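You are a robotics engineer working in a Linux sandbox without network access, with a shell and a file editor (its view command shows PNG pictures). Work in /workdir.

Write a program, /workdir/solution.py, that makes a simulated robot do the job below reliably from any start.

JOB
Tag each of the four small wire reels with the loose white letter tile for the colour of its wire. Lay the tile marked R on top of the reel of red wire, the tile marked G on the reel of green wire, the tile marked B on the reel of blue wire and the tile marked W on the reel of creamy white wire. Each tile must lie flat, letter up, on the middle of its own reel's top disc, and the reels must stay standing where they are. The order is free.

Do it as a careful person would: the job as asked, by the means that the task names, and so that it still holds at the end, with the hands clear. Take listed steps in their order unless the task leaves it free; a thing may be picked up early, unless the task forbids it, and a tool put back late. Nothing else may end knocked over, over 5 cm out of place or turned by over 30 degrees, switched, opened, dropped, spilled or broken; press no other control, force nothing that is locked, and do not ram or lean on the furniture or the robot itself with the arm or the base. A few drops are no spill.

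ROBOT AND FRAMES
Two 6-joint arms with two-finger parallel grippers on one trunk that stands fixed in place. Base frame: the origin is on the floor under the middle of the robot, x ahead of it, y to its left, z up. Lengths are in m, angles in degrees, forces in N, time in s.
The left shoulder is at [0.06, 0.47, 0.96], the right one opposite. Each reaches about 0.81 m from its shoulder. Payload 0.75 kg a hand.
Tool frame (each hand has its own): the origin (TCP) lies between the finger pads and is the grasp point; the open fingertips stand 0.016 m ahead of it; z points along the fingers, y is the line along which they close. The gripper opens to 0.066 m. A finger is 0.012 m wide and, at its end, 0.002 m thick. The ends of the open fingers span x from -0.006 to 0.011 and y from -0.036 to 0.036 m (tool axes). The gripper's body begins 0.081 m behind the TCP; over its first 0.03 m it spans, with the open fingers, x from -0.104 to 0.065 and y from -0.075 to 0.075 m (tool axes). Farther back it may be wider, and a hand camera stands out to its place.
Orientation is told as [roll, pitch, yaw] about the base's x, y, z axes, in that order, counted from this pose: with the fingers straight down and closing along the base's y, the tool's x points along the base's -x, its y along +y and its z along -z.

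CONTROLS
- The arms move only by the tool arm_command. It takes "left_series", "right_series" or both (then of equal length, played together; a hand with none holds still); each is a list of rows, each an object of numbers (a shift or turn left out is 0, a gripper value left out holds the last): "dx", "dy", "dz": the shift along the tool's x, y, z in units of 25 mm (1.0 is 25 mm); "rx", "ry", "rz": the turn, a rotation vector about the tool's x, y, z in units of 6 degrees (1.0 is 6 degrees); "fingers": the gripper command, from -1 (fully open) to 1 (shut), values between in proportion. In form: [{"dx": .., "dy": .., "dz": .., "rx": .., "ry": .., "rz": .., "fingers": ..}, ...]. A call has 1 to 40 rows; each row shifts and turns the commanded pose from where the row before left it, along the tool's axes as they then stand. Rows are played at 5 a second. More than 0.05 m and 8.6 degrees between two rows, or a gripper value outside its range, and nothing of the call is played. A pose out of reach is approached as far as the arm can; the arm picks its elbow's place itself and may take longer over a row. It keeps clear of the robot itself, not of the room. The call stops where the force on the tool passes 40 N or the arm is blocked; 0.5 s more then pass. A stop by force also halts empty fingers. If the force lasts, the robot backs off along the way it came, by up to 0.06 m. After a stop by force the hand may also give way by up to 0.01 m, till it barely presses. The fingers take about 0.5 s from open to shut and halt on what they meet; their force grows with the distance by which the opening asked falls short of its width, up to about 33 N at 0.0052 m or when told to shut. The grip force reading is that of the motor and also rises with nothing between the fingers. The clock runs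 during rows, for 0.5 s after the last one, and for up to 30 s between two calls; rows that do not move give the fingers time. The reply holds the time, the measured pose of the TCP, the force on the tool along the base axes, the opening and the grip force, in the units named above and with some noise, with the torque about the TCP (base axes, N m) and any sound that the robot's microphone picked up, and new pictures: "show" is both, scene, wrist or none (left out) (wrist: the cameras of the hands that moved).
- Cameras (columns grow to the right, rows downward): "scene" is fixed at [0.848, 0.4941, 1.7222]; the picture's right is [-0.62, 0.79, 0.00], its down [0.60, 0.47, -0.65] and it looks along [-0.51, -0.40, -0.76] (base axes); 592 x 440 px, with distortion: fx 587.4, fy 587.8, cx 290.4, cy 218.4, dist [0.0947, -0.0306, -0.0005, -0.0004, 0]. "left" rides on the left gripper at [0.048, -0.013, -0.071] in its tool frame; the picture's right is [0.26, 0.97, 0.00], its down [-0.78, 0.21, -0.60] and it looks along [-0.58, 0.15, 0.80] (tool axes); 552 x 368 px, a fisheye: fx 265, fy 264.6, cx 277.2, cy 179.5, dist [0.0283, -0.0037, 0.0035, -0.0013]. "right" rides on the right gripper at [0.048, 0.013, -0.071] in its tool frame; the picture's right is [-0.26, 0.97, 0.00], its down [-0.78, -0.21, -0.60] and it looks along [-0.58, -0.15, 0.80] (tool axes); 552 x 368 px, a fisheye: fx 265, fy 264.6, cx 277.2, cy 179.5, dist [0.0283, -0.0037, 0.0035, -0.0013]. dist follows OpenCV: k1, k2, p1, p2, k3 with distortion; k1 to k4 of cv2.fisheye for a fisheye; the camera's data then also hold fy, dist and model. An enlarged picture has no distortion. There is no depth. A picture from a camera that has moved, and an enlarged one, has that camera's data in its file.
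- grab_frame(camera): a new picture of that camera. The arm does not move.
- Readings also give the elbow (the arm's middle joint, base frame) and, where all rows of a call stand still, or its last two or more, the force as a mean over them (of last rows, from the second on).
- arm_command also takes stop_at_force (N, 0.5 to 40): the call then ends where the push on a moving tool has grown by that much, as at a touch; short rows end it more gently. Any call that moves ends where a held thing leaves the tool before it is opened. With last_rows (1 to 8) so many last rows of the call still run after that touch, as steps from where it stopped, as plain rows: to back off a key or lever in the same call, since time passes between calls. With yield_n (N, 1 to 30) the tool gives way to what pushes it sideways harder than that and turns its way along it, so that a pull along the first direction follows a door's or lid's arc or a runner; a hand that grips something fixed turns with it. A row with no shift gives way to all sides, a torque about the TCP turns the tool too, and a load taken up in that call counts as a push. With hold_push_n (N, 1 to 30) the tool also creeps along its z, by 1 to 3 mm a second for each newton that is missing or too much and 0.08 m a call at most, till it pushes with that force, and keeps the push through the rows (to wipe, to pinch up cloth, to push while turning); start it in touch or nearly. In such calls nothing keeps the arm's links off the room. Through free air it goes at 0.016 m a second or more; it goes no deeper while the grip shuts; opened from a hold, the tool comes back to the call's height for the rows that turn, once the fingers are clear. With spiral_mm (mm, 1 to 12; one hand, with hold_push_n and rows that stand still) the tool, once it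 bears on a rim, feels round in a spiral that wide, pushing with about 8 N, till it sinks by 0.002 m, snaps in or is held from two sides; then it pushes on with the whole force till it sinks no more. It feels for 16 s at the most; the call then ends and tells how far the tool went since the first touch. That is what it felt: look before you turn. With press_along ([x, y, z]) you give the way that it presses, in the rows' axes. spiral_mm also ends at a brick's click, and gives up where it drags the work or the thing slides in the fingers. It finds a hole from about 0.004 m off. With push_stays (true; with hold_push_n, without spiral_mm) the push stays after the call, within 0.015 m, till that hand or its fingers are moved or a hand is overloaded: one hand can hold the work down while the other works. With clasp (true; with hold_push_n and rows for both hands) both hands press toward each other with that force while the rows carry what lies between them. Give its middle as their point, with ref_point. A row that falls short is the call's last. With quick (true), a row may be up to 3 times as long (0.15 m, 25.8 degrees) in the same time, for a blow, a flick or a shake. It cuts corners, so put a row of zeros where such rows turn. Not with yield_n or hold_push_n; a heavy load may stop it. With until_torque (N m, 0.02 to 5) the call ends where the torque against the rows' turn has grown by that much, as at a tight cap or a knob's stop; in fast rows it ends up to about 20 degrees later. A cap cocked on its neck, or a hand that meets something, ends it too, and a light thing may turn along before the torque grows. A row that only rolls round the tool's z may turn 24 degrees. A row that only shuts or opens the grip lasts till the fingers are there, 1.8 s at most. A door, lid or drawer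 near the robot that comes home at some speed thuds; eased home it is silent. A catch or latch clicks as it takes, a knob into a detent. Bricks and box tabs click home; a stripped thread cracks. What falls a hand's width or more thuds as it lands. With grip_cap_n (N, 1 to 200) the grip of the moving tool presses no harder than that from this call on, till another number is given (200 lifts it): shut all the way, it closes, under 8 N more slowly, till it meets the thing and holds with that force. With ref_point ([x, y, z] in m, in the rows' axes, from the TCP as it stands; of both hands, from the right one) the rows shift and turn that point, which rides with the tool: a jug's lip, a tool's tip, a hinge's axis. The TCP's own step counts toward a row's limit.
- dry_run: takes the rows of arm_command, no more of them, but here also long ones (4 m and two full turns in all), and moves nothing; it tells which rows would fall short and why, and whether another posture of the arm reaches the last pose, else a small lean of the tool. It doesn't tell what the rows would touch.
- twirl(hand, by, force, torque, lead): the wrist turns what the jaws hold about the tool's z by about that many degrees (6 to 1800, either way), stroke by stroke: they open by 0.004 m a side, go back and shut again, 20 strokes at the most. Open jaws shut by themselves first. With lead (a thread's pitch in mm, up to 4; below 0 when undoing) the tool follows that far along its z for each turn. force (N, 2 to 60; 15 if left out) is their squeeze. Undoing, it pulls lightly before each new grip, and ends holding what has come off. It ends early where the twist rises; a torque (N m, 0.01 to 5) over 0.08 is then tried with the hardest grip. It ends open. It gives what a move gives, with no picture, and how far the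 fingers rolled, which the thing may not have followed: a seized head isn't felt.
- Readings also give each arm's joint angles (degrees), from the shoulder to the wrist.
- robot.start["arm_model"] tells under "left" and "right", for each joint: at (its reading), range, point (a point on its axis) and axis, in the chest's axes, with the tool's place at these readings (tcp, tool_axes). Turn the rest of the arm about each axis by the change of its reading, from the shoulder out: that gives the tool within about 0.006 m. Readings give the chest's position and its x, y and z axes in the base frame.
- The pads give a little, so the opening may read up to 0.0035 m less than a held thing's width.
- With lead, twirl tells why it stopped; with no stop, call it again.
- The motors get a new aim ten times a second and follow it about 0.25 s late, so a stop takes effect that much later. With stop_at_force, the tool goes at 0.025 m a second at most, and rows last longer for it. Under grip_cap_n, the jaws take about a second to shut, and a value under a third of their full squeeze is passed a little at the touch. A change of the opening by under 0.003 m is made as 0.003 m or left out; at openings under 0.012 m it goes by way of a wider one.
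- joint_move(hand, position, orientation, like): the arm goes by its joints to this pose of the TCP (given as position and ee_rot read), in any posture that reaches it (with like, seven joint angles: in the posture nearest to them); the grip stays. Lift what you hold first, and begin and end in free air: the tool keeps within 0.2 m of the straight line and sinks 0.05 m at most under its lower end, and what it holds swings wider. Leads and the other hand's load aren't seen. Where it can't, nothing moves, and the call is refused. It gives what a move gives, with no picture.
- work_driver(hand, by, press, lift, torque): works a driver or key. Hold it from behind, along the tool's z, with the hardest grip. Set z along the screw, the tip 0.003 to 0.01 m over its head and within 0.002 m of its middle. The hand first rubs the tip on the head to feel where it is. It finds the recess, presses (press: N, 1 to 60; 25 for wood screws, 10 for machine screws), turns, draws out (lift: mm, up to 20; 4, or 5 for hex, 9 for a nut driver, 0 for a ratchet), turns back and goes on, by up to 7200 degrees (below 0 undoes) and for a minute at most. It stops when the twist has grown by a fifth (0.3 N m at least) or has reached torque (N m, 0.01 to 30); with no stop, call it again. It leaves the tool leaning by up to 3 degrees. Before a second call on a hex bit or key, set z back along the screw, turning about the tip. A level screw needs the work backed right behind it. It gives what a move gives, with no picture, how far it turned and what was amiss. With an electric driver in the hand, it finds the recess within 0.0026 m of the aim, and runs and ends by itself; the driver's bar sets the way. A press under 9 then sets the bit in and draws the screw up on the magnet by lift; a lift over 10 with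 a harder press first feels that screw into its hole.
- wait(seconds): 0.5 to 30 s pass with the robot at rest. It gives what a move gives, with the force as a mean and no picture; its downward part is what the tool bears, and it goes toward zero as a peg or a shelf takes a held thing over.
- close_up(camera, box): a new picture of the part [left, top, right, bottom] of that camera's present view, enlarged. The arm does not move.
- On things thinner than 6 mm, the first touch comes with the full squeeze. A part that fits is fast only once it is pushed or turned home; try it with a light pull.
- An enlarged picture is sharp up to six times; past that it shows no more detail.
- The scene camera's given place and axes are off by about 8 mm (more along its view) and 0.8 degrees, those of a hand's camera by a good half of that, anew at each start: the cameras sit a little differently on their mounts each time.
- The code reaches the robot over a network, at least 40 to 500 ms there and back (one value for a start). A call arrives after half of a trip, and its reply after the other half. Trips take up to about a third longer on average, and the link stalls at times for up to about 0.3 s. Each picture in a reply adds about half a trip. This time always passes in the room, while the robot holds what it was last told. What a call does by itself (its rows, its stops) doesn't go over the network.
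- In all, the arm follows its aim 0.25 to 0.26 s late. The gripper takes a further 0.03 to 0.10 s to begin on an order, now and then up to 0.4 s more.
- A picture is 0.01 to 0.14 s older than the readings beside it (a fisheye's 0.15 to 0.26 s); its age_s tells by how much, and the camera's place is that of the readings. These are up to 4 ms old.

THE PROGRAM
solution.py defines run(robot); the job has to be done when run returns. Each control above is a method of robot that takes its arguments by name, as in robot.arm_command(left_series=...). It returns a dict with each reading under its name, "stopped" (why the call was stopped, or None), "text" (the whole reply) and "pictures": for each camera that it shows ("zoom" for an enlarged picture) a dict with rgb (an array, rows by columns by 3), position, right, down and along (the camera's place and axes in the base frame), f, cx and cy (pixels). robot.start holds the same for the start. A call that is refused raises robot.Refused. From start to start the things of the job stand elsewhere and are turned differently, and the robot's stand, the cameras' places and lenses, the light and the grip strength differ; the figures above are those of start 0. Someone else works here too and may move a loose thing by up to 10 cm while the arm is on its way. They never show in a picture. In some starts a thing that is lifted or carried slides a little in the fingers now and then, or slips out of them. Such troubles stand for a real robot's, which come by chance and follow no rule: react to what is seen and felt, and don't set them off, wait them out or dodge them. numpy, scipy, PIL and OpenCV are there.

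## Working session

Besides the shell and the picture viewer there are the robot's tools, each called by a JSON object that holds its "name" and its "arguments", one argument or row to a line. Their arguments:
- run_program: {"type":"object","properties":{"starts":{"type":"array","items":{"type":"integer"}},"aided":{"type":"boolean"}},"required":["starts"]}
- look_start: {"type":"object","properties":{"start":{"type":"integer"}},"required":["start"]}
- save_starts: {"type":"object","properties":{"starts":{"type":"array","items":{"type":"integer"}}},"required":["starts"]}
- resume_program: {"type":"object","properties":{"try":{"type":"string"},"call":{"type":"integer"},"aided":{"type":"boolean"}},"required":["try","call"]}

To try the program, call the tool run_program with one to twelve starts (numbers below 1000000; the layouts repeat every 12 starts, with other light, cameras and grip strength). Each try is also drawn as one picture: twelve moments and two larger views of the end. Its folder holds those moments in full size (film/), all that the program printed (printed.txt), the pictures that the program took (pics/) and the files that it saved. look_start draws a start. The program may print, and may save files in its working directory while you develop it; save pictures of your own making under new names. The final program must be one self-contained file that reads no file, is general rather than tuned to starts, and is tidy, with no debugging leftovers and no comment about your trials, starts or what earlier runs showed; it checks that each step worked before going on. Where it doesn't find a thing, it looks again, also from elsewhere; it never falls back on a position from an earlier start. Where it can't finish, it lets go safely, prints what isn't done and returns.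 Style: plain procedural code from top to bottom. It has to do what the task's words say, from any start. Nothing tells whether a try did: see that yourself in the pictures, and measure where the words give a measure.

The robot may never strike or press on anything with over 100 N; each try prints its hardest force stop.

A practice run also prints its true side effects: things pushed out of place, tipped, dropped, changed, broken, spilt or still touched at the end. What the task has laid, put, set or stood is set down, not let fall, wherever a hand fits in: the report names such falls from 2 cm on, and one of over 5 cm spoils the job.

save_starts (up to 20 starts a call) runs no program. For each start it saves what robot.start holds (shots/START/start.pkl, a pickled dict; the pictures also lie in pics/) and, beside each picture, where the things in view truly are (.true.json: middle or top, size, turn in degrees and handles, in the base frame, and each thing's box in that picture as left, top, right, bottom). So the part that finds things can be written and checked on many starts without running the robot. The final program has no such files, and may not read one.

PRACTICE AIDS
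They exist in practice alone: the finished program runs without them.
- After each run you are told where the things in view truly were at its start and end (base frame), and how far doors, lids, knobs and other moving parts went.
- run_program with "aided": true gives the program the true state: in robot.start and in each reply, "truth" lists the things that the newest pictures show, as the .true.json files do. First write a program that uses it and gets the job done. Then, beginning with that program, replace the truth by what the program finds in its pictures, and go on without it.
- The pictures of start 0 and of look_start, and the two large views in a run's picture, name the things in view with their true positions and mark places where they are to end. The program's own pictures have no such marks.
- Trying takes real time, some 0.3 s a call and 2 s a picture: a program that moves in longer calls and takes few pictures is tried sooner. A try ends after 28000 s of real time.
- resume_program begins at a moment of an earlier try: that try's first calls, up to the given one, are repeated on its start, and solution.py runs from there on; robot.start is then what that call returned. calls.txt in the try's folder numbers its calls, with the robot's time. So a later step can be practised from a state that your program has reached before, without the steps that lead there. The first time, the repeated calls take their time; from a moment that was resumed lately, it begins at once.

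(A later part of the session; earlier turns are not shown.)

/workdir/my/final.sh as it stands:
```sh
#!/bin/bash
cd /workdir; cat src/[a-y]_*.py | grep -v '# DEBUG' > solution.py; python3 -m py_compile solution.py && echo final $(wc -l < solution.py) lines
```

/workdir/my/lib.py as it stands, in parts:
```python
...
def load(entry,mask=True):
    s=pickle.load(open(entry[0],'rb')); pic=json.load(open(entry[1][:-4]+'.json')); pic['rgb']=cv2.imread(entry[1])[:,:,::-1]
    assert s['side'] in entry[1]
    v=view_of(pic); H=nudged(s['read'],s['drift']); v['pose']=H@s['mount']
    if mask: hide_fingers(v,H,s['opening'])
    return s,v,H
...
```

```bash
cd /workdir; awk '$2>165 && $2<228' runs/028_start184/calls.txt | awk '{printf "%s:%s ", $1,$2}'; echo; ls runs/028_start184/pics | grep right.png | tr '\n' ' ' | cut -c1-400; cat > my/t41.py <<'E'
import re,glob,sys,ast,numpy as np
rows=[]
for d in sorted(sum((glob.glob('runs/%s_*'%a) for a in sys.argv[1:]),[])):
    M={}; first=True
    for l in open(d+'/log.txt'):
        w=l.split()
        if w[1]=='MAP': M={a:np.array([float(x),float(y)]) for a,x,y in re.findall(r'r([RGBW])\??\(([-\d.]+),([-\d.]+)',l)}
        if w[1]=='plan': cur,side=w[2],w[3]
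        if w[1]=='set':
            v=ast.literal_eval(l[l.index('['):l.index(']')+1])
            if w[2]=='down': last=v
            else: hov=v
        if w[1]=='placed' and w[2]=='True':
            rows.append((np.linalg.norm(M[cur]-[.06,.47 if side=='left' else -.47]),hov[2],last[2],np.hypot(*last[:2])))
A=np.array(rows)
for lo,hi in((0,.45),(.45,.52),(.52,.57),(.57,.7)):
    B=A[(A[:,0]>lo)&(A[:,0]<=hi)]
    print(lo,hi,len(B),'hover',np.percentile(B[:,1],[0,10,50,90,100]).round(1),'gap',np.percentile(B[:,2],[0,10,50,90,100]).round(1),'off',np.percentile(B[:,3],[50,90,100]).round(1))
E
echo; python3 my/t41.py 023 025 027
```

```text
68:173.0 69:179.1 70:180.0 71:186.6 72:188.4 73:189.7 74:190.6 75:191.9 76:192.8 77:194.2 78:195.1 79:196.2 80:197.1 81:198.3 82:199.1 83:200.5 84:201.4 85:202.3 86:203.8 87:205.1 88:206.1 89:207.6 90:208.8 91:210.1 92:211.3 93:212.6 94:215.7 95:216.5 96:222.6 97:223.5 
000_right.png 018_right.png 020_right.png 023_right.png 025_right.png 088_right.png 093_right.png 095_right.png 097_right.png 099_right.png 102_right.png 104_right.png 116_right.png 119_right.png 122_right.png 124_right.png 127_right.png 129_right.png 131_right.png 133_right.png 140_right.png 146_right.png 149_right.png 155_right.png 297_right.png 300_right.png 302_right.png 304_right.png 306_righ

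0 0.45 70 hover [4.1 4.8 6.2 7.1 8.1] gap [0.6 2.2 3.1 3.7 4.1] off [0.9 2.  3.1]
0.45 0.52 37 hover [4.8 5.8 6.4 7.7 9.1] gap [0.1 1.6 2.9 4.1 4.4] off [1.1 2.  2.3]
0.52 0.57 22 hover [3.2 3.8 5.8 6.8 7.7] gap [1.7 1.9 3.  4.3 4.4] off [1.1 1.3 1.9]
0.57 0.7 14 hover [3.1 4.7 6.  6.9 8.5] gap [-0.3  0.7  2.8  4.   4.5] off [1.  1.4 1.6]
```

```bash
cd /workdir; python3 - <<'E'
import cv2,numpy as np,json
d='runs/028_start184/pics/'
ims=[]
for n in ('020','088','093','095','097','104'):
    im=cv2.resize(cv2.imread(d+n+'_right.png'),None,fx=.65,fy=.65,interpolation=cv2.INTER_AREA); j=json.load(open(d+n+'_right.json'))
    cv2.putText(im,n,(4,16),0,.55,(0,255,255),2); ims.append(im); print(n,np.round(j['position'],3))
cv2.imwrite('my/v.png',np.vstack([np.hstack(ims[:3]),np.hstack(ims[3:])]))
E
```

```text
020 [ 0.278 -0.099  0.988]
088 [ 0.244 -0.106  0.864]
093 [ 0.276 -0.104  0.849]
095 [ 0.276 -0.105  0.831]
097 [ 0.277 -0.106  0.816]
104 [ 0.276 -0.106  0.796]
```

View /workdir/my/v.png

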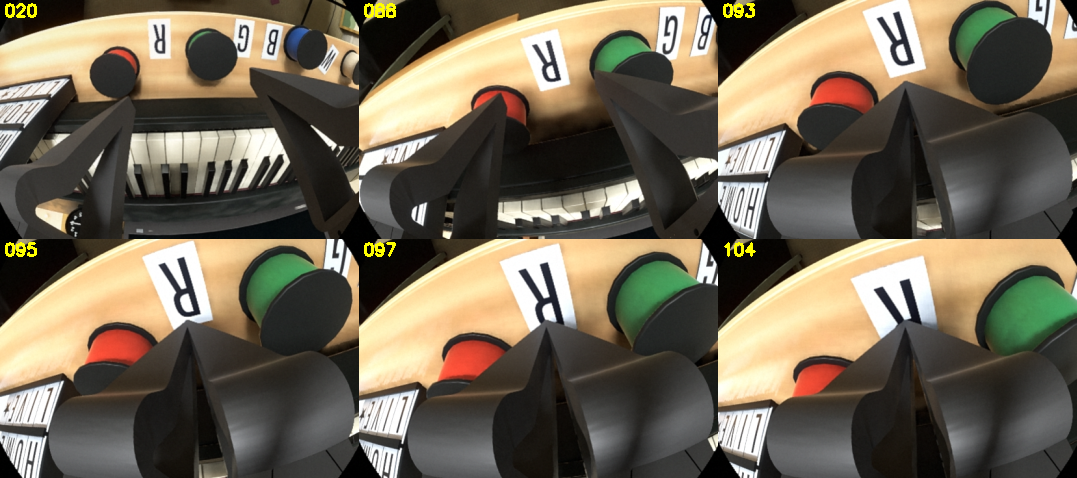

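```bash
cd /workdir; python3 - <<'E'
import cv2,numpy as np,json
d='runs/028_start184/pics/'
ims=[]
for n in ('116','119','122','124','127','133','140','146','149'):
    im=cv2.resize(cv2.imread(d+n+'_right.png'),None,fx=.6,fy=.6,interpolation=cv2.INTER_AREA); j=json.load(open(d+n+'_right.json'))
    cv2.putText(im,n,(4,16),0,.55,(0,255,255),2); ims.append(im); print(n,np.round(j['position'],3),end='; ')
cv2.imwrite('my/v.png',np.vstack([np.hstack(ims[k:k+3]) for k in (0,3,6)]))
E
```

```text
116 [ 0.241 -0.108  0.866]; 119 [ 0.232 -0.114  0.868]; 122 [ 0.256 -0.112  0.853]; 124 [ 0.257 -0.115  0.837]; 127 [ 0.256 -0.115  0.821]; 133 [ 0.256 -0.114  0.8  ]; 140 [ 0.293 -0.116  0.852]; 146 [ 0.265 -0.238  0.851]; 149 [ 0.265 -0.238  0.851]; 
```

View /workdir/my/v.png

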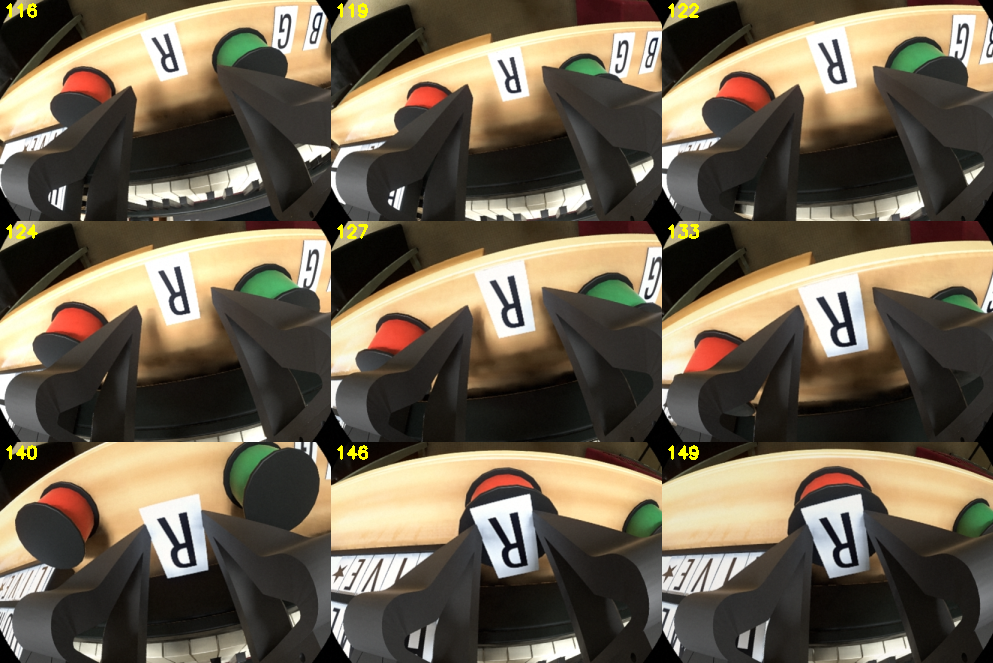

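```bash
cd /workdir; sed -n 80,97p runs/028_start184/calls.txt | cut -c1-60 | tr '\n' ';'; cat > solution.py <<'E'
import cv2
def run(robot):
    print(robot.start["right_position"], robot.start["right_gripper_width"])
    cv2.imwrite("probe.png", robot.grab_frame(camera="right")["pictures"]["right"]["rgb"][:, :, ::-1])
E
```

```text
80 197.1 s arm_command;81 198.3 s arm_command;82 199.1 s arm_command;83 200.5 s arm_command;84 201.4 s arm_command;85 202.3 s arm_command;86 203.8 s arm_command;87 205.1 s arm_command;88 206.1 s arm_command;89 207.6 s arm_command;90 208.8 s arm_command;91 210.1 s arm_command;92 211.3 s arm_command;93 212.6 s arm_command;94 215.7 s arm_command;95 216.5 s arm_command;96 222.6 s arm_command;97 223.5 s arm_command;
```

{"name": "resume_program", "arguments": {
  "try": "028_start184",
  "call": 88
}}

```text
start 184: the program ran to its end; ended at 206 s after 1 calls; force stops 0; side effects: none; picture: runs/029_start184/film.png
truly, at the start (base frame, m): letter tile middle [0.33, -0.12, 0.721], turned -90.0 degrees; wire reel middle [0.371, -0.188, 0.741], turned -165.0 degrees; letter tile middle [0.325, 0.01, 0.721], turned -90.0 degrees; wire reel middle [0.347, -0.047, 0.741], turned 74.0 degrees; letter tile middle [0.325, 0.065, 0.721], turned -90.0 degrees; wire reel middle [0.319, 0.123, 0.741], turned 88.0 degrees; letter tile middle [0.338, 0.221, 0.721], turned -114.0 degrees; wire reel middle [0.335, 0.303, 0.741], turned 92.0 degrees; piano contra g key middle [0.497, 0.322, 0.819], turned to -0.0 degrees (shut 0.0, open 3.0); piano contra a key middle [0.497, 0.297, 0.819], turned to -0.0 degrees (shut 0.0, open 3.0); piano contra f key middle [0.496, 0.347, 0.819], turned to -0.0 degrees (shut 0.0, open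 3.0); piano contra b key middle [0.496, 0.271, 0.819], turned to -0.0 degrees (shut 0.0, open 3.0); piano contra g sharp key middle [0.533, 0.309, 0.827], turned to -0.0 degrees (shut 0.0, open 3.0); piano contra f sharp key middle [0.533, 0.336, 0.827], turned to -0.0 degrees (shut 0.0, open 3.0); piano contra e key middle [0.497, 0.366, 0.819], turned to -0.0 degrees (shut 0.0, open 3.0); piano contra a sharp key middle [0.533, 0.282, 0.827], turned to -0.0 degrees (shut 0.0, open 3.0)
truly, at the end (base frame, m): letter tile middle [0.324, -0.126, 0.721], turned -90.0 degrees; wire reel middle [0.371, -0.188, 0.741], turned -165.0 degrees; letter tile middle [0.325, 0.01, 0.721], turned -90.0 degrees; wire reel middle [0.347, -0.047, 0.741], turned 74.0 degrees; letter tile middle [0.325, 0.065, 0.721], turned -90.0 degrees; wire reel middle [0.319, 0.123, 0.741], turned 88.0 degrees; letter tile middle [0.339, 0.22, 0.721], turned -114.0 degrees; wire reel middle [0.335, 0.303, 0.741], turned 92.0 degrees; letter tile middle [0.381, -0.303, 0.758], turned -90.0 degrees; piano middle f key middle [0.496, -0.147, 0.819], turned to -0.0 degrees (shut 0.0, open 3.0); piano middle e key middle [0.497, -0.128, 0.819], turned to -0.0 degrees (shut 0.0, open 3.0); piano middle d key middle [0.499, -0.103, 0.819], turned to -0.0 degrees (shut 0.0, open 3.0); piano middle g key middle [0.497, -0.172, 0.819], turned to -0.0 degrees (shut 0.0, open 3.0); piano middle c key middle [0.497, -0.077, 0.819], turned to -0.0 degrees (shut 0.0, open 3.0); piano small b key middle [0.496, -0.058, 0.819], turned to -0.0 degrees (shut 0.0, open 3.0); piano middle a key middle [0.497, -0.198, 0.819], turned to -0.0 degrees (shut 0.0, open 3.0)
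truly, parts that move: piano contra g key turns from 0 (shut) to 3 (open) degrees: -0 at the start, -0 to -0 on the way, -0 at the end; piano contra a key turns from 0 (shut) to 3 (open) degrees: -0 at the start, -0 to -0 on the way, -0 at the end; piano contra f key turns from 0 (shut) to 3 (open) degrees: -0 at the start, -0 to -0 on the way, -0 at the end; piano contra b key turns from 0 (shut) to 3 (open) degrees: -0 at the start, -0 to -0 on the way, -0 at the end; piano contra g sharp key turns from 0 (shut) to 3 (open) degrees: -0 at the start, -0 to -0 on the way, -0 at the end; piano contra f sharp key turns from 0 (shut) to 3 (open) degrees: -0 at the start, -0 to -0 on the way, -0 at the end; piano contra e key turns from 0 (shut) to 3 (open) degrees: -0 at the start, -0 to -0 on the way, -0 at the end; piano contra a sharp key turns from 0 (shut) to 3 (open) degrees: -0 at the start, -0 to -0 on the way, -0 at the end
[0.3321, -0.1307, 0.7375] 0.0
```

{"name": "resume_program", "arguments": {
  "try": "028_start184",
  "call": 93
}}

```text
start 184: the program ran to its end; ended at 213 s after 1 calls; force stops 0; side effects: none; picture: runs/030_start184/film.png
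truly, at the start (base frame, m): letter tile middle [0.33, -0.12, 0.721], turned -90.0 degrees; wire reel middle [0.371, -0.188, 0.741], turned -165.0 degrees; letter tile middle [0.325, 0.01, 0.721], turned -90.0 degrees; wire reel middle [0.347, -0.047, 0.741], turned 74.0 degrees; letter tile middle [0.325, 0.065, 0.721], turned -90.0 degrees; wire reel middle [0.319, 0.123, 0.741], turned 88.0 degrees; letter tile middle [0.338, 0.221, 0.721], turned -114.0 degrees; wire reel middle [0.335, 0.303, 0.741], turned 92.0 degrees; piano contra g key middle [0.497, 0.322, 0.819], turned to -0.0 degrees (shut 0.0, open 3.0); piano contra a key middle [0.497, 0.297, 0.819], turned to -0.0 degrees (shut 0.0, open 3.0); piano contra f key middle [0.496, 0.347, 0.819], turned to -0.0 degrees (shut 0.0, open 3.0); piano contra b key middle [0.496, 0.271, 0.819], turned to -0.0 degrees (shut 0.0, open 3.0); piano contra g sharp key middle [0.533, 0.309, 0.827], turned to -0.0 degrees (shut 0.0, open 3.0); piano contra f sharp key middle [0.533, 0.336, 0.827], turned to -0.0 degrees (shut 0.0, open 3.0); piano contra e key middle [0.497, 0.366, 0.819], turned to -0.0 degrees (shut 0.0, open 3.0); piano contra a sharp key middle [0.533, 0.282, 0.827], turned to -0.0 degrees (shut 0.0, open 3.0)
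truly, at the end (base frame, m): letter tile middle [0.323, -0.127, 0.721], turned -90.0 degrees; wire reel middle [0.371, -0.188, 0.741], turned -165.0 degrees; letter tile middle [0.325, 0.01, 0.721], turned -90.0 degrees; wire reel middle [0.347, -0.047, 0.741], turned 74.0 degrees; letter tile middle [0.325, 0.065, 0.721], turned -90.0 degrees; wire reel middle [0.319, 0.123, 0.741], turned 88.0 degrees; letter tile middle [0.339, 0.22, 0.721], turned -114.0 degrees; wire reel middle [0.335, 0.303, 0.741], turned 92.0 degrees; piano middle e key middle [0.497, -0.128, 0.819], turned to -0.0 degrees (shut 0.0, open 3.0); piano middle f key middle [0.496, -0.147, 0.819], turned to -0.0 degrees (shut 0.0, open 3.0); piano middle d key middle [0.499, -0.103, 0.819], turned to -0.0 degrees (shut 0.0, open 3.0); piano middle g key middle [0.497, -0.172, 0.819], turned to -0.0 degrees (shut 0.0, open 3.0); piano middle c key middle [0.497, -0.077, 0.819], turned to -0.0 degrees (shut 0.0, open 3.0); piano small b key middle [0.496, -0.058, 0.819], turned to -0.0 degrees (shut 0.0, open 3.0); piano middle a key middle [0.497, -0.198, 0.819], turned to -0.0 degrees (shut 0.0, open 3.0); letter tile middle [0.381, -0.303, 0.828], turned -90.0 degrees
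truly, parts that move: piano contra g key turns from 0 (shut) to 3 (open) degrees: -0 at the start, -0 to -0 on the way, -0 at the end; piano contra a key turns from 0 (shut) to 3 (open) degrees: -0 at the start, -0 to -0 on the way, -0 at the end; piano contra f key turns from 0 (shut) to 3 (open) degrees: -0 at the start, -0 to -0 on the way, -0 at the end; piano contra b key turns from 0 (shut) to 3 (open) degrees: -0 at the start, -0 to -0 on the way, -0 at the end; piano contra g sharp key turns from 0 (shut) to 3 (open) degrees: -0 at the start, -0 to -0 on the way, -0 at the end; piano contra f sharp key turns from 0 (shut) to 3 (open) degrees: -0 at the start, -0 to -0 on the way, -0 at the end; piano contra e key turns from 0 (shut) to 3 (open) degrees: -0 at the start, -0 to -0 on the way, -0 at the end; piano contra a sharp key turns from 0 (shut) to 3 (open) degrees: -0 at the start, -0 to -0 on the way, -0 at the end
[0.3351, -0.1275, 0.8051] 0.0
```

```bash
cd /workdir; my/final.sh; cmp solution.py runs/028_start184/solution.py && echo identical; cat runs/028_*/calls.txt | awk '{$1="";$2="";$3="";print}' | sort | uniq -c | sort -rn | head; cat runs/028_*/printed.txt | sort | uniq -c
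```

```text
final 1669 lines
identical
   2656    arm_command
     11 All four reels are tagged.
```

{"name": "run_program", "arguments": {
  "starts": [187,188,189,190,191,192,193,194,195,196,197,198]
}}

```text
start 187: the program ran to its end; ended at 475 s after 226 calls; force stops 0; side effects: none; picture: runs/031_start187/film.png
truly, at the start (base frame, m): letter tile middle [0.317, -0.128, 0.721], turned -88.0 degrees; wire reel middle [0.342, -0.229, 0.741], turned -86.0 degrees; letter tile middle [0.325, 0.011, 0.721], turned -90.0 degrees; wire reel middle [0.326, -0.04, 0.741], turned 25.0 degrees; letter tile middle [0.325, 0.065, 0.721], turned -90.0 degrees; wire reel middle [0.36, 0.12, 0.741], turned -90.0 degrees; letter tile middle [0.393, 0.212, 0.721], turned -80.0 degrees; wire reel middle [0.358, 0.304, 0.741], turned -94.0 degrees; piano middle f key middle [0.496, -0.147, 0.819], turned to -0.0 degrees (shut 0.0, open 3.0); piano middle e key middle [0.497, -0.128, 0.819], turned to -0.0 degrees (shut 0.0, open 3.0); letter tile middle [0.382, -0.303, 0.897], turned -90.0 degrees; piano middle g key middle [0.497, -0.172, 0.819], turned to -0.0 degrees (shut 0.0, open 3.0); piano middle d key middle [0.499, -0.102, 0.819], turned to -0.0 degrees (shut 0.0, open 3.0); piano middle a key middle [0.497, -0.198, 0.819], turned to -0.0 degrees (shut 0.0, open 3.0); piano middle c key middle [0.497, -0.077, 0.819], turned to -0.0 degrees (shut 0.0, open 3.0); piano small b key middle [0.496, -0.058, 0.819], turned to -0.0 degrees (shut 0.0, open 3.0)
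truly, at the end (base frame, m): letter tile middle [0.341, -0.229, 0.764], turned -72.0 degrees; wire reel middle [0.342, -0.229, 0.741], turned -86.0 degrees; letter tile middle [0.325, -0.041, 0.764], turned -90.0 degrees; wire reel middle [0.326, -0.042, 0.741], turned 24.0 degrees; letter tile middle [0.361, 0.12, 0.764], turned -90.0 degrees; wire reel middle [0.36, 0.12, 0.741], turned -90.0 degrees; letter tile middle [0.358, 0.304, 0.764], turned -79.0 degrees; wire reel middle [0.358, 0.304, 0.741], turned -94.0 degrees; letter tile middle [0.382, -0.37, 0.897], turned -90.0 degrees; letter tile middle [0.382, -0.336, 0.897], turned -90.0 degrees; letter tile middle [0.382, -0.403, 0.897], turned -90.0 degrees; letter tile middle [0.382, -0.303, 0.897], turned -90.0 degrees; letter tile middle [0.382, -0.437, 0.897], turned -90.0 degrees; letter tile middle [0.382, -0.37, 0.828], turned -90.0 degrees; letter tile middle [0.382, -0.336, 0.828], turned -90.0 degrees; letter tile middle [0.382, -0.403, 0.828], turned -90.0 degrees
truly, parts that move: piano middle f key turns from 0 (shut) to 3 (open) degrees: -0 at the start, -0 to -0 on the way, -0 at the end; piano middle e key turns from 0 (shut) to 3 (open) degrees: -0 at the start, -0 to -0 on the way, -0 at the end; piano middle g key turns from 0 (shut) to 3 (open) degrees: -0 at the start, -0 to -0 on the way, -0 at the end; piano middle d key turns from 0 (shut) to 3 (open) degrees: -0 at the start, -0 to -0 on the way, -0 at the end; piano middle a key turns from 0 (shut) to 3 (open) degrees: -0 at the start, -0 to -0 on the way, -0 at the end; piano middle c key turns from 0 (shut) to 3 (open) degrees: -0 at the start, -0 to -0 on the way, -0 at the end; piano small b key turns from 0 (shut) to 3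 (open) degrees: -0 at the start, -0 to -0 on the way, -0 at the end; piano contra b key turns from 0 (shut) to 3 (open) degrees: -0 at the start, -0 to -0 on the way, -0 at the end
All four reels are tagged.

start 188: the program ran to its end; ended at 670 s after 317 calls; force stops 0; side effects: none; picture: runs/031_start188/film.png
truly, at the start (base frame, m): letter tile middle [0.401, -0.14, 0.721], turned 167.0 degrees; wire reel middle [0.38, -0.224, 0.741], turned -89.0 degrees; letter tile middle [0.375, 0.01, 0.721], turned -89.0 degrees; wire reel middle [0.389, -0.04, 0.741], turned -10.0 degrees; letter tile middle [0.375, 0.065, 0.721], turned -90.0 degrees; wire reel middle [0.41, 0.12, 0.741], turned -90.0 degrees; letter tile middle [0.372, 0.187, 0.721], turned 116.0 degrees; wire reel middle [0.38, 0.305, 0.741], turned 128.0 degrees; piano contra g key middle [0.547, 0.322, 0.819], turned to -0.0 degrees (shut 0.0, open 3.0); piano contra a key middle [0.547, 0.297, 0.819], turned to -0.0 degrees (shut 0.0, open 3.0); piano contra f key middle [0.546, 0.347, 0.819], turned to -0.0 degrees (shut 0.0, open 3.0); piano contra b key middle [0.546, 0.271, 0.819], turned to -0.0 degrees (shut 0.0, open 3.0); piano contra e key middle [0.547, 0.366, 0.819], turned to -0.0 degrees (shut 0.0, open 3.0); piano great c key middle [0.547, 0.253, 0.819], turned to -0.0 degrees (shut 0.0, open 3.0); piano contra g sharp key middle [0.583, 0.309, 0.827], turned to -0.0 degrees (shut 0.0, open 3.0); piano contra f sharp key middle [0.583, 0.336, 0.827], turned to -0.0 degrees (shut 0.0, open 3.0)
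truly, at the end (base frame, m): letter tile middle [0.38, -0.226, 0.764], turned 166.0 degrees; wire reel middle [0.38, -0.224, 0.741], turned -89.0 degrees; letter tile middle [0.389, -0.043, 0.764], turned -116.0 degrees; wire reel middle [0.389, -0.042, 0.741], turned -10.0 degrees; letter tile middle [0.41, 0.119, 0.764], turned -90.0 degrees; wire reel middle [0.41, 0.12, 0.741], turned -90.0 degrees; letter tile middle [0.38, 0.305, 0.764], turned 101.0 degrees; wire reel middle [0.38, 0.305, 0.741], turned 128.0 degrees; letter tile middle [0.431, -0.37, 0.897], turned -90.0 degrees; letter tile middle [0.431, -0.337, 0.897], turned -90.0 degrees; letter tile middle [0.431, -0.404, 0.897], turned -90.0 degrees; letter tile middle [0.431, -0.303, 0.897], turned -90.0 degrees; letter tile middle [0.431, -0.437, 0.897], turned -90.0 degrees; letter tile middle [0.431, -0.37, 0.828], turned -90.0 degrees; letter tile middle [0.431, -0.337, 0.828], turned -90.0 degrees; letter tile middle [0.431, -0.404, 0.828], turned -90.0 degrees
truly, parts that move: piano contra g key turns from 0 (shut) to 3 (open) degrees: -0 at the start, -0 to -0 on the way, -0 at the end; piano contra a key turns from 0 (shut) to 3 (open) degrees: -0 at the start, -0 to -0 on the way, -0 at the end; piano contra f key turns from 0 (shut) to 3 (open) degrees: -0 at the start, -0 to -0 on the way, -0 at the end; piano contra b key turns from 0 (shut) to 3 (open) degrees: -0 at the start, -0 to -0 on the way, -0 at the end; piano contra e key turns from 0 (shut) to 3 (open) degrees: -0 at the start, -0 to -0 on the way, -0 at the end; piano great c key turns from 0 (shut) to 3 (open) degrees: -0 at the start, -0 to -0 on the way, -0 at the end; piano contra g sharp key turns from 0 (shut) to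 3 (open) degrees: -0 at the start, -0 to -0 on the way, -0 at the end; piano contra f sharp key turns from 0 (shut) to 3 (open) degrees: -0 at the start, -0 to -0 on the way, -0 at the end
All four reels are tagged.

start 189: the program ran to its end; ended at 489 s after 247 calls; force stops 0; side effects: none; picture: runs/031_start189/film.png
truly, at the start (base frame, m): letter tile middle [0.443, -0.077, 0.721], turned 73.0 degrees; wire reel middle [0.429, -0.178, 0.741], turned -175.0 degrees; letter tile middle [0.425, 0.06, 0.721], turned -90.0 degrees; wire reel middle [0.474, -0.002, 0.741], turned 56.0 degrees; letter tile middle [0.446, 0.097, 0.721], turned -90.0 degrees; wire reel middle [0.46, 0.17, 0.742], turned -90.0 degrees; letter tile middle [0.438, 0.233, 0.721], turned 56.0 degrees; wire reel middle [0.466, 0.329, 0.741], turned 120.0 degrees; letter tile middle [0.481, -0.253, 0.897], turned -90.0 degrees; piano contra b key middle [0.596, 0.321, 0.819], turned to -0.0 degrees (shut 0.0, open 3.0); piano contra a key middle [0.597, 0.347, 0.819], turned to -0.0 degrees (shut 0.0, open 3.0); piano great c key middle [0.597, 0.303, 0.819], turned to -0.0 degrees (shut 0.0, open 3.0); piano contra g key middle [0.597, 0.372, 0.819], turned to -0.0 degrees (shut 0.0, open 3.0); piano great d key middle [0.599, 0.277, 0.819], turned to -0.0 degrees (shut 0.0, open 3.0); piano contra f key middle [0.596, 0.397, 0.819], turned to -0.0 degrees (shut 0.0, open 3.0); piano contra e key middle [0.597, 0.416, 0.819], turned to -0.0 degrees (shut 0.0, open 3.0)
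truly, at the end (base frame, m): letter tile middle [0.429, -0.18, 0.764], turned 57.0 degrees; wire reel middle [0.429, -0.178, 0.741], turned -175.0 degrees; letter tile middle [0.474, -0.004, 0.764], turned -119.0 degrees; wire reel middle [0.474, -0.002, 0.741], turned 56.0 degrees; letter tile middle [0.46, 0.177, 0.764], turned -90.0 degrees; wire reel middle [0.46, 0.176, 0.741], turned -90.0 degrees; letter tile middle [0.465, 0.329, 0.764], turned 71.0 degrees; wire reel middle [0.466, 0.329, 0.741], turned 120.0 degrees; letter tile middle [0.481, -0.354, 0.897], turned -90.0 degrees; letter tile middle [0.481, -0.387, 0.897], turned -90.0 degrees; letter tile middle [0.481, -0.32, 0.897], turned -90.0 degrees; light box power switch middle [0.499, -0.493, 0.943], turned to 7.0 degrees (shut -7.0, open 7.0); letter tile middle [0.481, -0.354, 0.828], turned -90.0 degrees; letter tile middle [0.481, -0.32, 0.828], turned -90.0 degrees; light box middle [0.495, -0.383, 0.829], turned -90.0 degrees; letter tile middle [0.481, -0.354, 0.758], turned -90.0 degrees
truly, parts that move: piano contra b key turns from 0 (shut) to 3 (open) degrees: -0 at the start, -0 to -0 on the way, -0 at the end; piano contra a key turns from 0 (shut) to 3 (open) degrees: -0 at the start, -0 to -0 on the way, -0 at the end; piano great c key turns from 0 (shut) to 3 (open) degrees: -0 at the start, -0 to -0 on the way, -0 at the end; piano contra g key turns from 0 (shut) to 3 (open) degrees: -0 at the start, -0 to -0 on the way, -0 at the end; piano great d key turns from 0 (shut) to 3 (open) degrees: -0 at the start, -0 to -0 on the way, -0 at the end; piano contra f key turns from 0 (shut) to 3 (open) degrees: -0 at the start, -0 to -0 on the way, -0 at the end; piano contra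 e key turns from 0 (shut) to 3 (open) degrees: -0 at the start, -0 to -0 on the way, -0 at the end; piano middle f key turns from 0 (shut) to 3 (open) degrees: -0 at the start, -0 to -0 on the way, -0 at the end
All four reels are tagged.

start 190: the program ran to its end; ended at 407 s after 175 calls; force stops 0; side effects: none; picture: runs/031_start190/film.png
truly, at the start (base frame, m): letter tile middle [0.368, -0.126, 0.721], turned 90.0 degrees; wire reel middle [0.429, -0.221, 0.741], turned 6.0 degrees; letter tile middle [0.375, 0.01, 0.721], turned -90.0 degrees; wire reel middle [0.391, -0.062, 0.741], turned -58.0 degrees; letter tile middle [0.375, 0.065, 0.721], turned -90.0 degrees; wire reel middle [0.41, 0.12, 0.741], turned -90.0 degrees; letter tile middle [0.437, 0.223, 0.721], turned 68.0 degrees; wire reel middle [0.375, 0.314, 0.741], turned -63.0 degrees; piano middle e key middle [0.547, -0.128, 0.819], turned to -0.0 degrees (shut 0.0, open 3.0); piano middle f key middle [0.546, -0.147, 0.819], turned to -0.0 degrees (shut 0.0, open 3.0); piano middle d key middle [0.549, -0.102, 0.819], turned to -0.0 degrees (shut 0.0, open 3.0); piano middle g key middle [0.547, -0.172, 0.819], turned to -0.0 degrees (shut 0.0, open 3.0); piano middle c key middle [0.547, -0.077, 0.819], turned to -0.0 degrees (shut 0.0, open 3.0); letter tile middle [0.432, -0.303, 0.897], turned -90.0 degrees; piano small b key middle [0.546, -0.058, 0.819], turned to -0.0 degrees (shut 0.0, open 3.0); piano middle a key middle [0.547, -0.198, 0.819], turned to -0.0 degrees (shut 0.0, open 3.0)
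truly, at the end (base frame, m): letter tile middle [0.428, -0.223, 0.764], turned 28.0 degrees; wire reel middle [0.429, -0.221, 0.741], turned 6.0 degrees; letter tile middle [0.392, -0.062, 0.764], turned -90.0 degrees; wire reel middle [0.391, -0.062, 0.741], turned -58.0 degrees; letter tile middle [0.412, 0.121, 0.764], turned -89.0 degrees; wire reel middle [0.41, 0.12, 0.741], turned -90.0 degrees; letter tile middle [0.375, 0.316, 0.764], turned 82.0 degrees; wire reel middle [0.375, 0.314, 0.741], turned -63.0 degrees; letter tile middle [0.432, -0.37, 0.897], turned -90.0 degrees; letter tile middle [0.432, -0.336, 0.897], turned -90.0 degrees; letter tile middle [0.432, -0.403, 0.897], turned -90.0 degrees; letter tile middle [0.432, -0.303, 0.897], turned -90.0 degrees; letter tile middle [0.432, -0.437, 0.897], turned -90.0 degrees; letter tile middle [0.432, -0.37, 0.828], turned -90.0 degrees; letter tile middle [0.432, -0.336, 0.828], turned -90.0 degrees; letter tile middle [0.432, -0.403, 0.828], turned -90.0 degrees
truly, parts that move: piano middle e key turns from 0 (shut) to 3 (open) degrees: -0 at the start, -0 to -0 on the way, -0 at the end; piano middle f key turns from 0 (shut) to 3 (open) degrees: -0 at the start, -0 to -0 on the way, -0 at the end; piano middle d key turns from 0 (shut) to 3 (open) degrees: -0 at the start, -0 to -0 on the way, -0 at the end; piano middle g key turns from 0 (shut) to 3 (open) degrees: -0 at the start, -0 to -0 on the way, -0 at the end; piano middle c key turns from 0 (shut) to 3 (open) degrees: -0 at the start, -0 to -0 on the way, -0 at the end; piano small b key turns from 0 (shut) to 3 (open) degrees: -0 at the start, -0 to -0 on the way, -0 at the end; piano middle a key turns from 0 (shut) to 3 (open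) degrees: -0 at the start, -0 to -0 on the way, -0 at the end; light box power switch turns from -7 (shut) to 7 (open) degrees: 7 at the start, 7 to 7 on the way, 7 at the end
All four reels are tagged.

start 191: the program ran to its end; ended at 452 s after 228 calls; force stops 0; side effects: none; picture: runs/031_start191/film.png
truly, at the start (base frame, m): letter tile middle [0.418, -0.119, 0.721], turned -102.0 degrees; wire reel middle [0.368, -0.246, 0.741], turned -100.0 degrees; letter tile middle [0.375, 0.01, 0.721], turned -90.0 degrees; wire reel middle [0.427, -0.045, 0.741], turned 80.0 degrees; letter tile middle [0.375, 0.065, 0.721], turned -90.0 degrees; wire reel middle [0.41, 0.12, 0.741], turned -90.0 degrees; letter tile middle [0.392, 0.218, 0.721], turned -168.0 degrees; wire reel middle [0.389, 0.317, 0.741], turned 2.0 degrees; piano great f key middle [0.546, 0.182, 0.819], turned to -0.0 degrees (shut 0.0, open 3.0); piano great g key middle [0.547, 0.157, 0.819], turned to -0.0 degrees (shut 0.0, open 3.0); piano great e key middle [0.547, 0.201, 0.819], turned to -0.0 degrees (shut 0.0, open 3.0); piano great a key middle [0.547, 0.132, 0.819], turned to -0.0 degrees (shut 0.0, open 3.0); piano great d key middle [0.549, 0.227, 0.819], turned to -0.0 degrees (shut 0.0, open 3.0); piano great b key middle [0.546, 0.107, 0.819], turned to -0.0 degrees (shut 0.0, open 3.0); piano middle d key middle [0.549, -0.103, 0.819], turned to -0.0 degrees (shut 0.0, open 3.0); piano middle e key middle [0.547, -0.128, 0.819], turned to -0.0 degrees (shut 0.0, open 3.0)
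truly, at the end (base frame, m): letter tile middle [0.369, -0.246, 0.764], turned -102.0 degrees; wire reel middle [0.368, -0.246, 0.741], turned -100.0 degrees; letter tile middle [0.426, -0.045, 0.764], turned -90.0 degrees; wire reel middle [0.427, -0.045, 0.741], turned 80.0 degrees; letter tile middle [0.41, 0.121, 0.764], turned -90.0 degrees; wire reel middle [0.41, 0.12, 0.741], turned -90.0 degrees; letter tile middle [0.39, 0.319, 0.764], turned -138.0 degrees; wire reel middle [0.389, 0.317, 0.741], turned 2.0 degrees; letter tile middle [0.431, -0.37, 0.897], turned -90.0 degrees; letter tile middle [0.431, -0.337, 0.897], turned -90.0 degrees; letter tile middle [0.431, -0.404, 0.897], turned -90.0 degrees; letter tile middle [0.431, -0.303, 0.897], turned -90.0 degrees; letter tile middle [0.431, -0.437, 0.897], turned -90.0 degrees; letter tile middle [0.431, -0.37, 0.828], turned -90.0 degrees; letter tile middle [0.431, -0.337, 0.828], turned -90.0 degrees; letter tile middle [0.431, -0.404, 0.828], turned -90.0 degrees
truly, parts that move: piano great f key turns from 0 (shut) to 3 (open) degrees: -0 at the start, -0 to -0 on the way, -0 at the end; piano great g key turns from 0 (shut) to 3 (open) degrees: -0 at the start, -0 to -0 on the way, -0 at the end; piano great e key turns from 0 (shut) to 3 (open) degrees: -0 at the start, -0 to -0 on the way, -0 at the end; piano great a key turns from 0 (shut) to 3 (open) degrees: -0 at the start, -0 to -0 on the way, -0 at the end; piano great d key turns from 0 (shut) to 3 (open) degrees: -0 at the start, -0 to -0 on the way, -0 at the end; piano great b key turns from 0 (shut) to 3 (open) degrees: -0 at the start, -0 to -0 on the way, -0 at the end; piano middle d key turns from 0 (shut) to 3 (open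) degrees: -0 at the start, -0 to -0 on the way, -0 at the end; piano middle e key turns from 0 (shut) to 3 (open) degrees: -0 at the start, -0 to -0 on the way, -0 at the end
All four reels are tagged.

start 192: the program ran to its end; ended at 392 s after 204 calls; force stops 0; side effects: none; picture: runs/031_start192/film.png
truly, at the start (base frame, m): letter tile middle [0.38, -0.12, 0.721], turned -90.0 degrees; wire reel middle [0.38, -0.204, 0.741], turned 177.0 degrees; letter tile middle [0.375, 0.01, 0.721], turned -90.0 degrees; wire reel middle [0.392, -0.047, 0.741], turned -167.0 degrees; letter tile middle [0.375, 0.065, 0.721], turned -90.0 degrees; wire reel middle [0.41, 0.12, 0.741], turned -90.0 degrees; letter tile middle [0.389, 0.184, 0.721], turned 134.0 degrees; wire reel middle [0.375, 0.281, 0.741], turned -98.0 degrees; piano contra a key middle [0.547, 0.297, 0.819], turned to -0.0 degrees (shut 0.0, open 3.0); piano contra g key middle [0.547, 0.322, 0.819], turned to -0.0 degrees (shut 0.0, open 3.0); piano contra b key middle [0.546, 0.271, 0.819], turned to -0.0 degrees (shut 0.0, open 3.0); piano contra f key middle [0.546, 0.347, 0.819], turned to -0.0 degrees (shut 0.0, open 3.0); piano great c key middle [0.547, 0.253, 0.819], turned to -0.0 degrees (shut 0.0, open 3.0); piano contra g sharp key middle [0.583, 0.309, 0.827], turned to -0.0 degrees (shut 0.0, open 3.0); piano contra a sharp key middle [0.583, 0.282, 0.827], turned to -0.0 degrees (shut 0.0, open 3.0); piano contra e key middle [0.547, 0.366, 0.819], turned to -0.0 degrees (shut 0.0, open 3.0)
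truly, at the end (base frame, m): letter tile middle [0.382, -0.206, 0.764], turned -90.0 degrees; wire reel middle [0.38, -0.204, 0.741], turned 177.0 degrees; letter tile middle [0.393, -0.049, 0.764], turned -90.0 degrees; wire reel middle [0.392, -0.047, 0.741], turned -167.0 degrees; letter tile middle [0.412, 0.118, 0.764], turned -89.0 degrees; wire reel middle [0.41, 0.12, 0.741], turned -90.0 degrees; letter tile middle [0.376, 0.281, 0.764], turned 118.0 degrees; wire reel middle [0.375, 0.281, 0.741], turned -98.0 degrees; letter tile middle [0.431, -0.37, 0.897], turned -90.0 degrees; letter tile middle [0.431, -0.337, 0.897], turned -90.0 degrees; letter tile middle [0.431, -0.404, 0.897], turned -90.0 degrees; letter tile middle [0.431, -0.303, 0.897], turned -90.0 degrees; letter tile middle [0.431, -0.437, 0.897], turned -90.0 degrees; letter tile middle [0.431, -0.37, 0.828], turned -90.0 degrees; letter tile middle [0.431, -0.337, 0.828], turned -90.0 degrees; letter tile middle [0.431, -0.404, 0.828], turned -90.0 degrees
truly, parts that move: piano contra a key turns from 0 (shut) to 3 (open) degrees: -0 at the start, -0 to -0 on the way, -0 at the end; piano contra g key turns from 0 (shut) to 3 (open) degrees: -0 at the start, -0 to -0 on the way, -0 at the end; piano contra b key turns from 0 (shut) to 3 (open) degrees: -0 at the start, -0 to -0 on the way, -0 at the end; piano contra f key turns from 0 (shut) to 3 (open) degrees: -0 at the start, -0 to -0 on the way, -0 at the end; piano great c key turns from 0 (shut) to 3 (open) degrees: -0 at the start, -0 to -0 on the way, -0 at the end; piano contra g sharp key turns from 0 (shut) to 3 (open) degrees: -0 at the start, -0 to -0 on the way, -0 at the end; piano contra a sharp key turns from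 0 (shut) to 3 (open) degrees: -0 at the start, -0 to -0 on the way, -0 at the end; piano contra e key turns from 0 (shut) to 3 (open) degrees: -0 at the start, -0 to -0 on the way, -0 at the end
All four reels are tagged.

start 193: the program ran to its end; ended at 441 s after 229 calls; force stops 0; side effects: none; picture: runs/031_start193/film.png
truly, at the start (base frame, m): letter tile middle [0.33, -0.07, 0.721], turned -90.0 degrees; wire reel middle [0.332, -0.16, 0.741], turned 50.0 degrees; letter tile middle [0.325, 0.06, 0.721], turned -90.0 degrees; wire reel middle [0.368, -0.01, 0.741], turned -83.0 degrees; letter tile middle [0.307, 0.148, 0.721], turned -168.0 degrees; wire reel middle [0.378, 0.175, 0.741], turned -178.0 degrees; letter tile middle [0.32, 0.238, 0.721], turned 40.0 degrees; wire reel middle [0.378, 0.361, 0.741], turned -162.0 degrees; piano great c key middle [0.497, 0.303, 0.819], turned to -0.0 degrees (shut 0.0, open 3.0); piano great d key middle [0.499, 0.277, 0.819], turned to -0.0 degrees (shut 0.0, open 3.0); piano contra b key middle [0.496, 0.322, 0.819], turned to -0.0 degrees (shut 0.0, open 3.0); piano great e key middle [0.497, 0.251, 0.819], turned to -0.0 degrees (shut 0.0, open 3.0); piano great f key middle [0.496, 0.232, 0.819], turned to -0.0 degrees (shut 0.0, open 3.0); piano contra a key middle [0.497, 0.347, 0.819], turned to -0.0 degrees (shut 0.0, open 3.0); piano great g key middle [0.497, 0.207, 0.819], turned to -0.0 degrees (shut 0.0, open 3.0); piano contra g key middle [0.497, 0.372, 0.819], turned to -0.0 degrees (shut 0.0, open 3.0)
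truly, at the end (base frame, m): letter tile middle [0.334, -0.16, 0.764], turned -90.0 degrees; wire reel middle [0.332, -0.16, 0.741], turned 50.0 degrees; letter tile middle [0.346, -0.014, 0.764], turned -90.0 degrees; wire reel middle [0.345, -0.014, 0.741], turned -82.0 degrees; letter tile middle [0.379, 0.175, 0.764], turned -107.0 degrees; wire reel middle [0.378, 0.175, 0.741], turned -178.0 degrees; letter tile middle [0.378, 0.363, 0.764], turned 85.0 degrees; wire reel middle [0.378, 0.361, 0.741], turned -162.0 degrees; letter tile middle [0.382, -0.353, 0.897], turned -90.0 degrees; letter tile middle [0.382, -0.387, 0.897], turned -90.0 degrees; letter tile middle [0.382, -0.32, 0.897], turned -90.0 degrees; letter tile middle [0.382, -0.286, 0.897], turned -90.0 degrees; letter tile middle [0.382, -0.253, 0.897], turned -90.0 degrees; letter tile middle [0.382, -0.353, 0.828], turned -90.0 degrees; letter tile middle [0.382, -0.32, 0.828], turned -90.0 degrees; light box middle [0.395, -0.383, 0.829], turned -90.0 degrees
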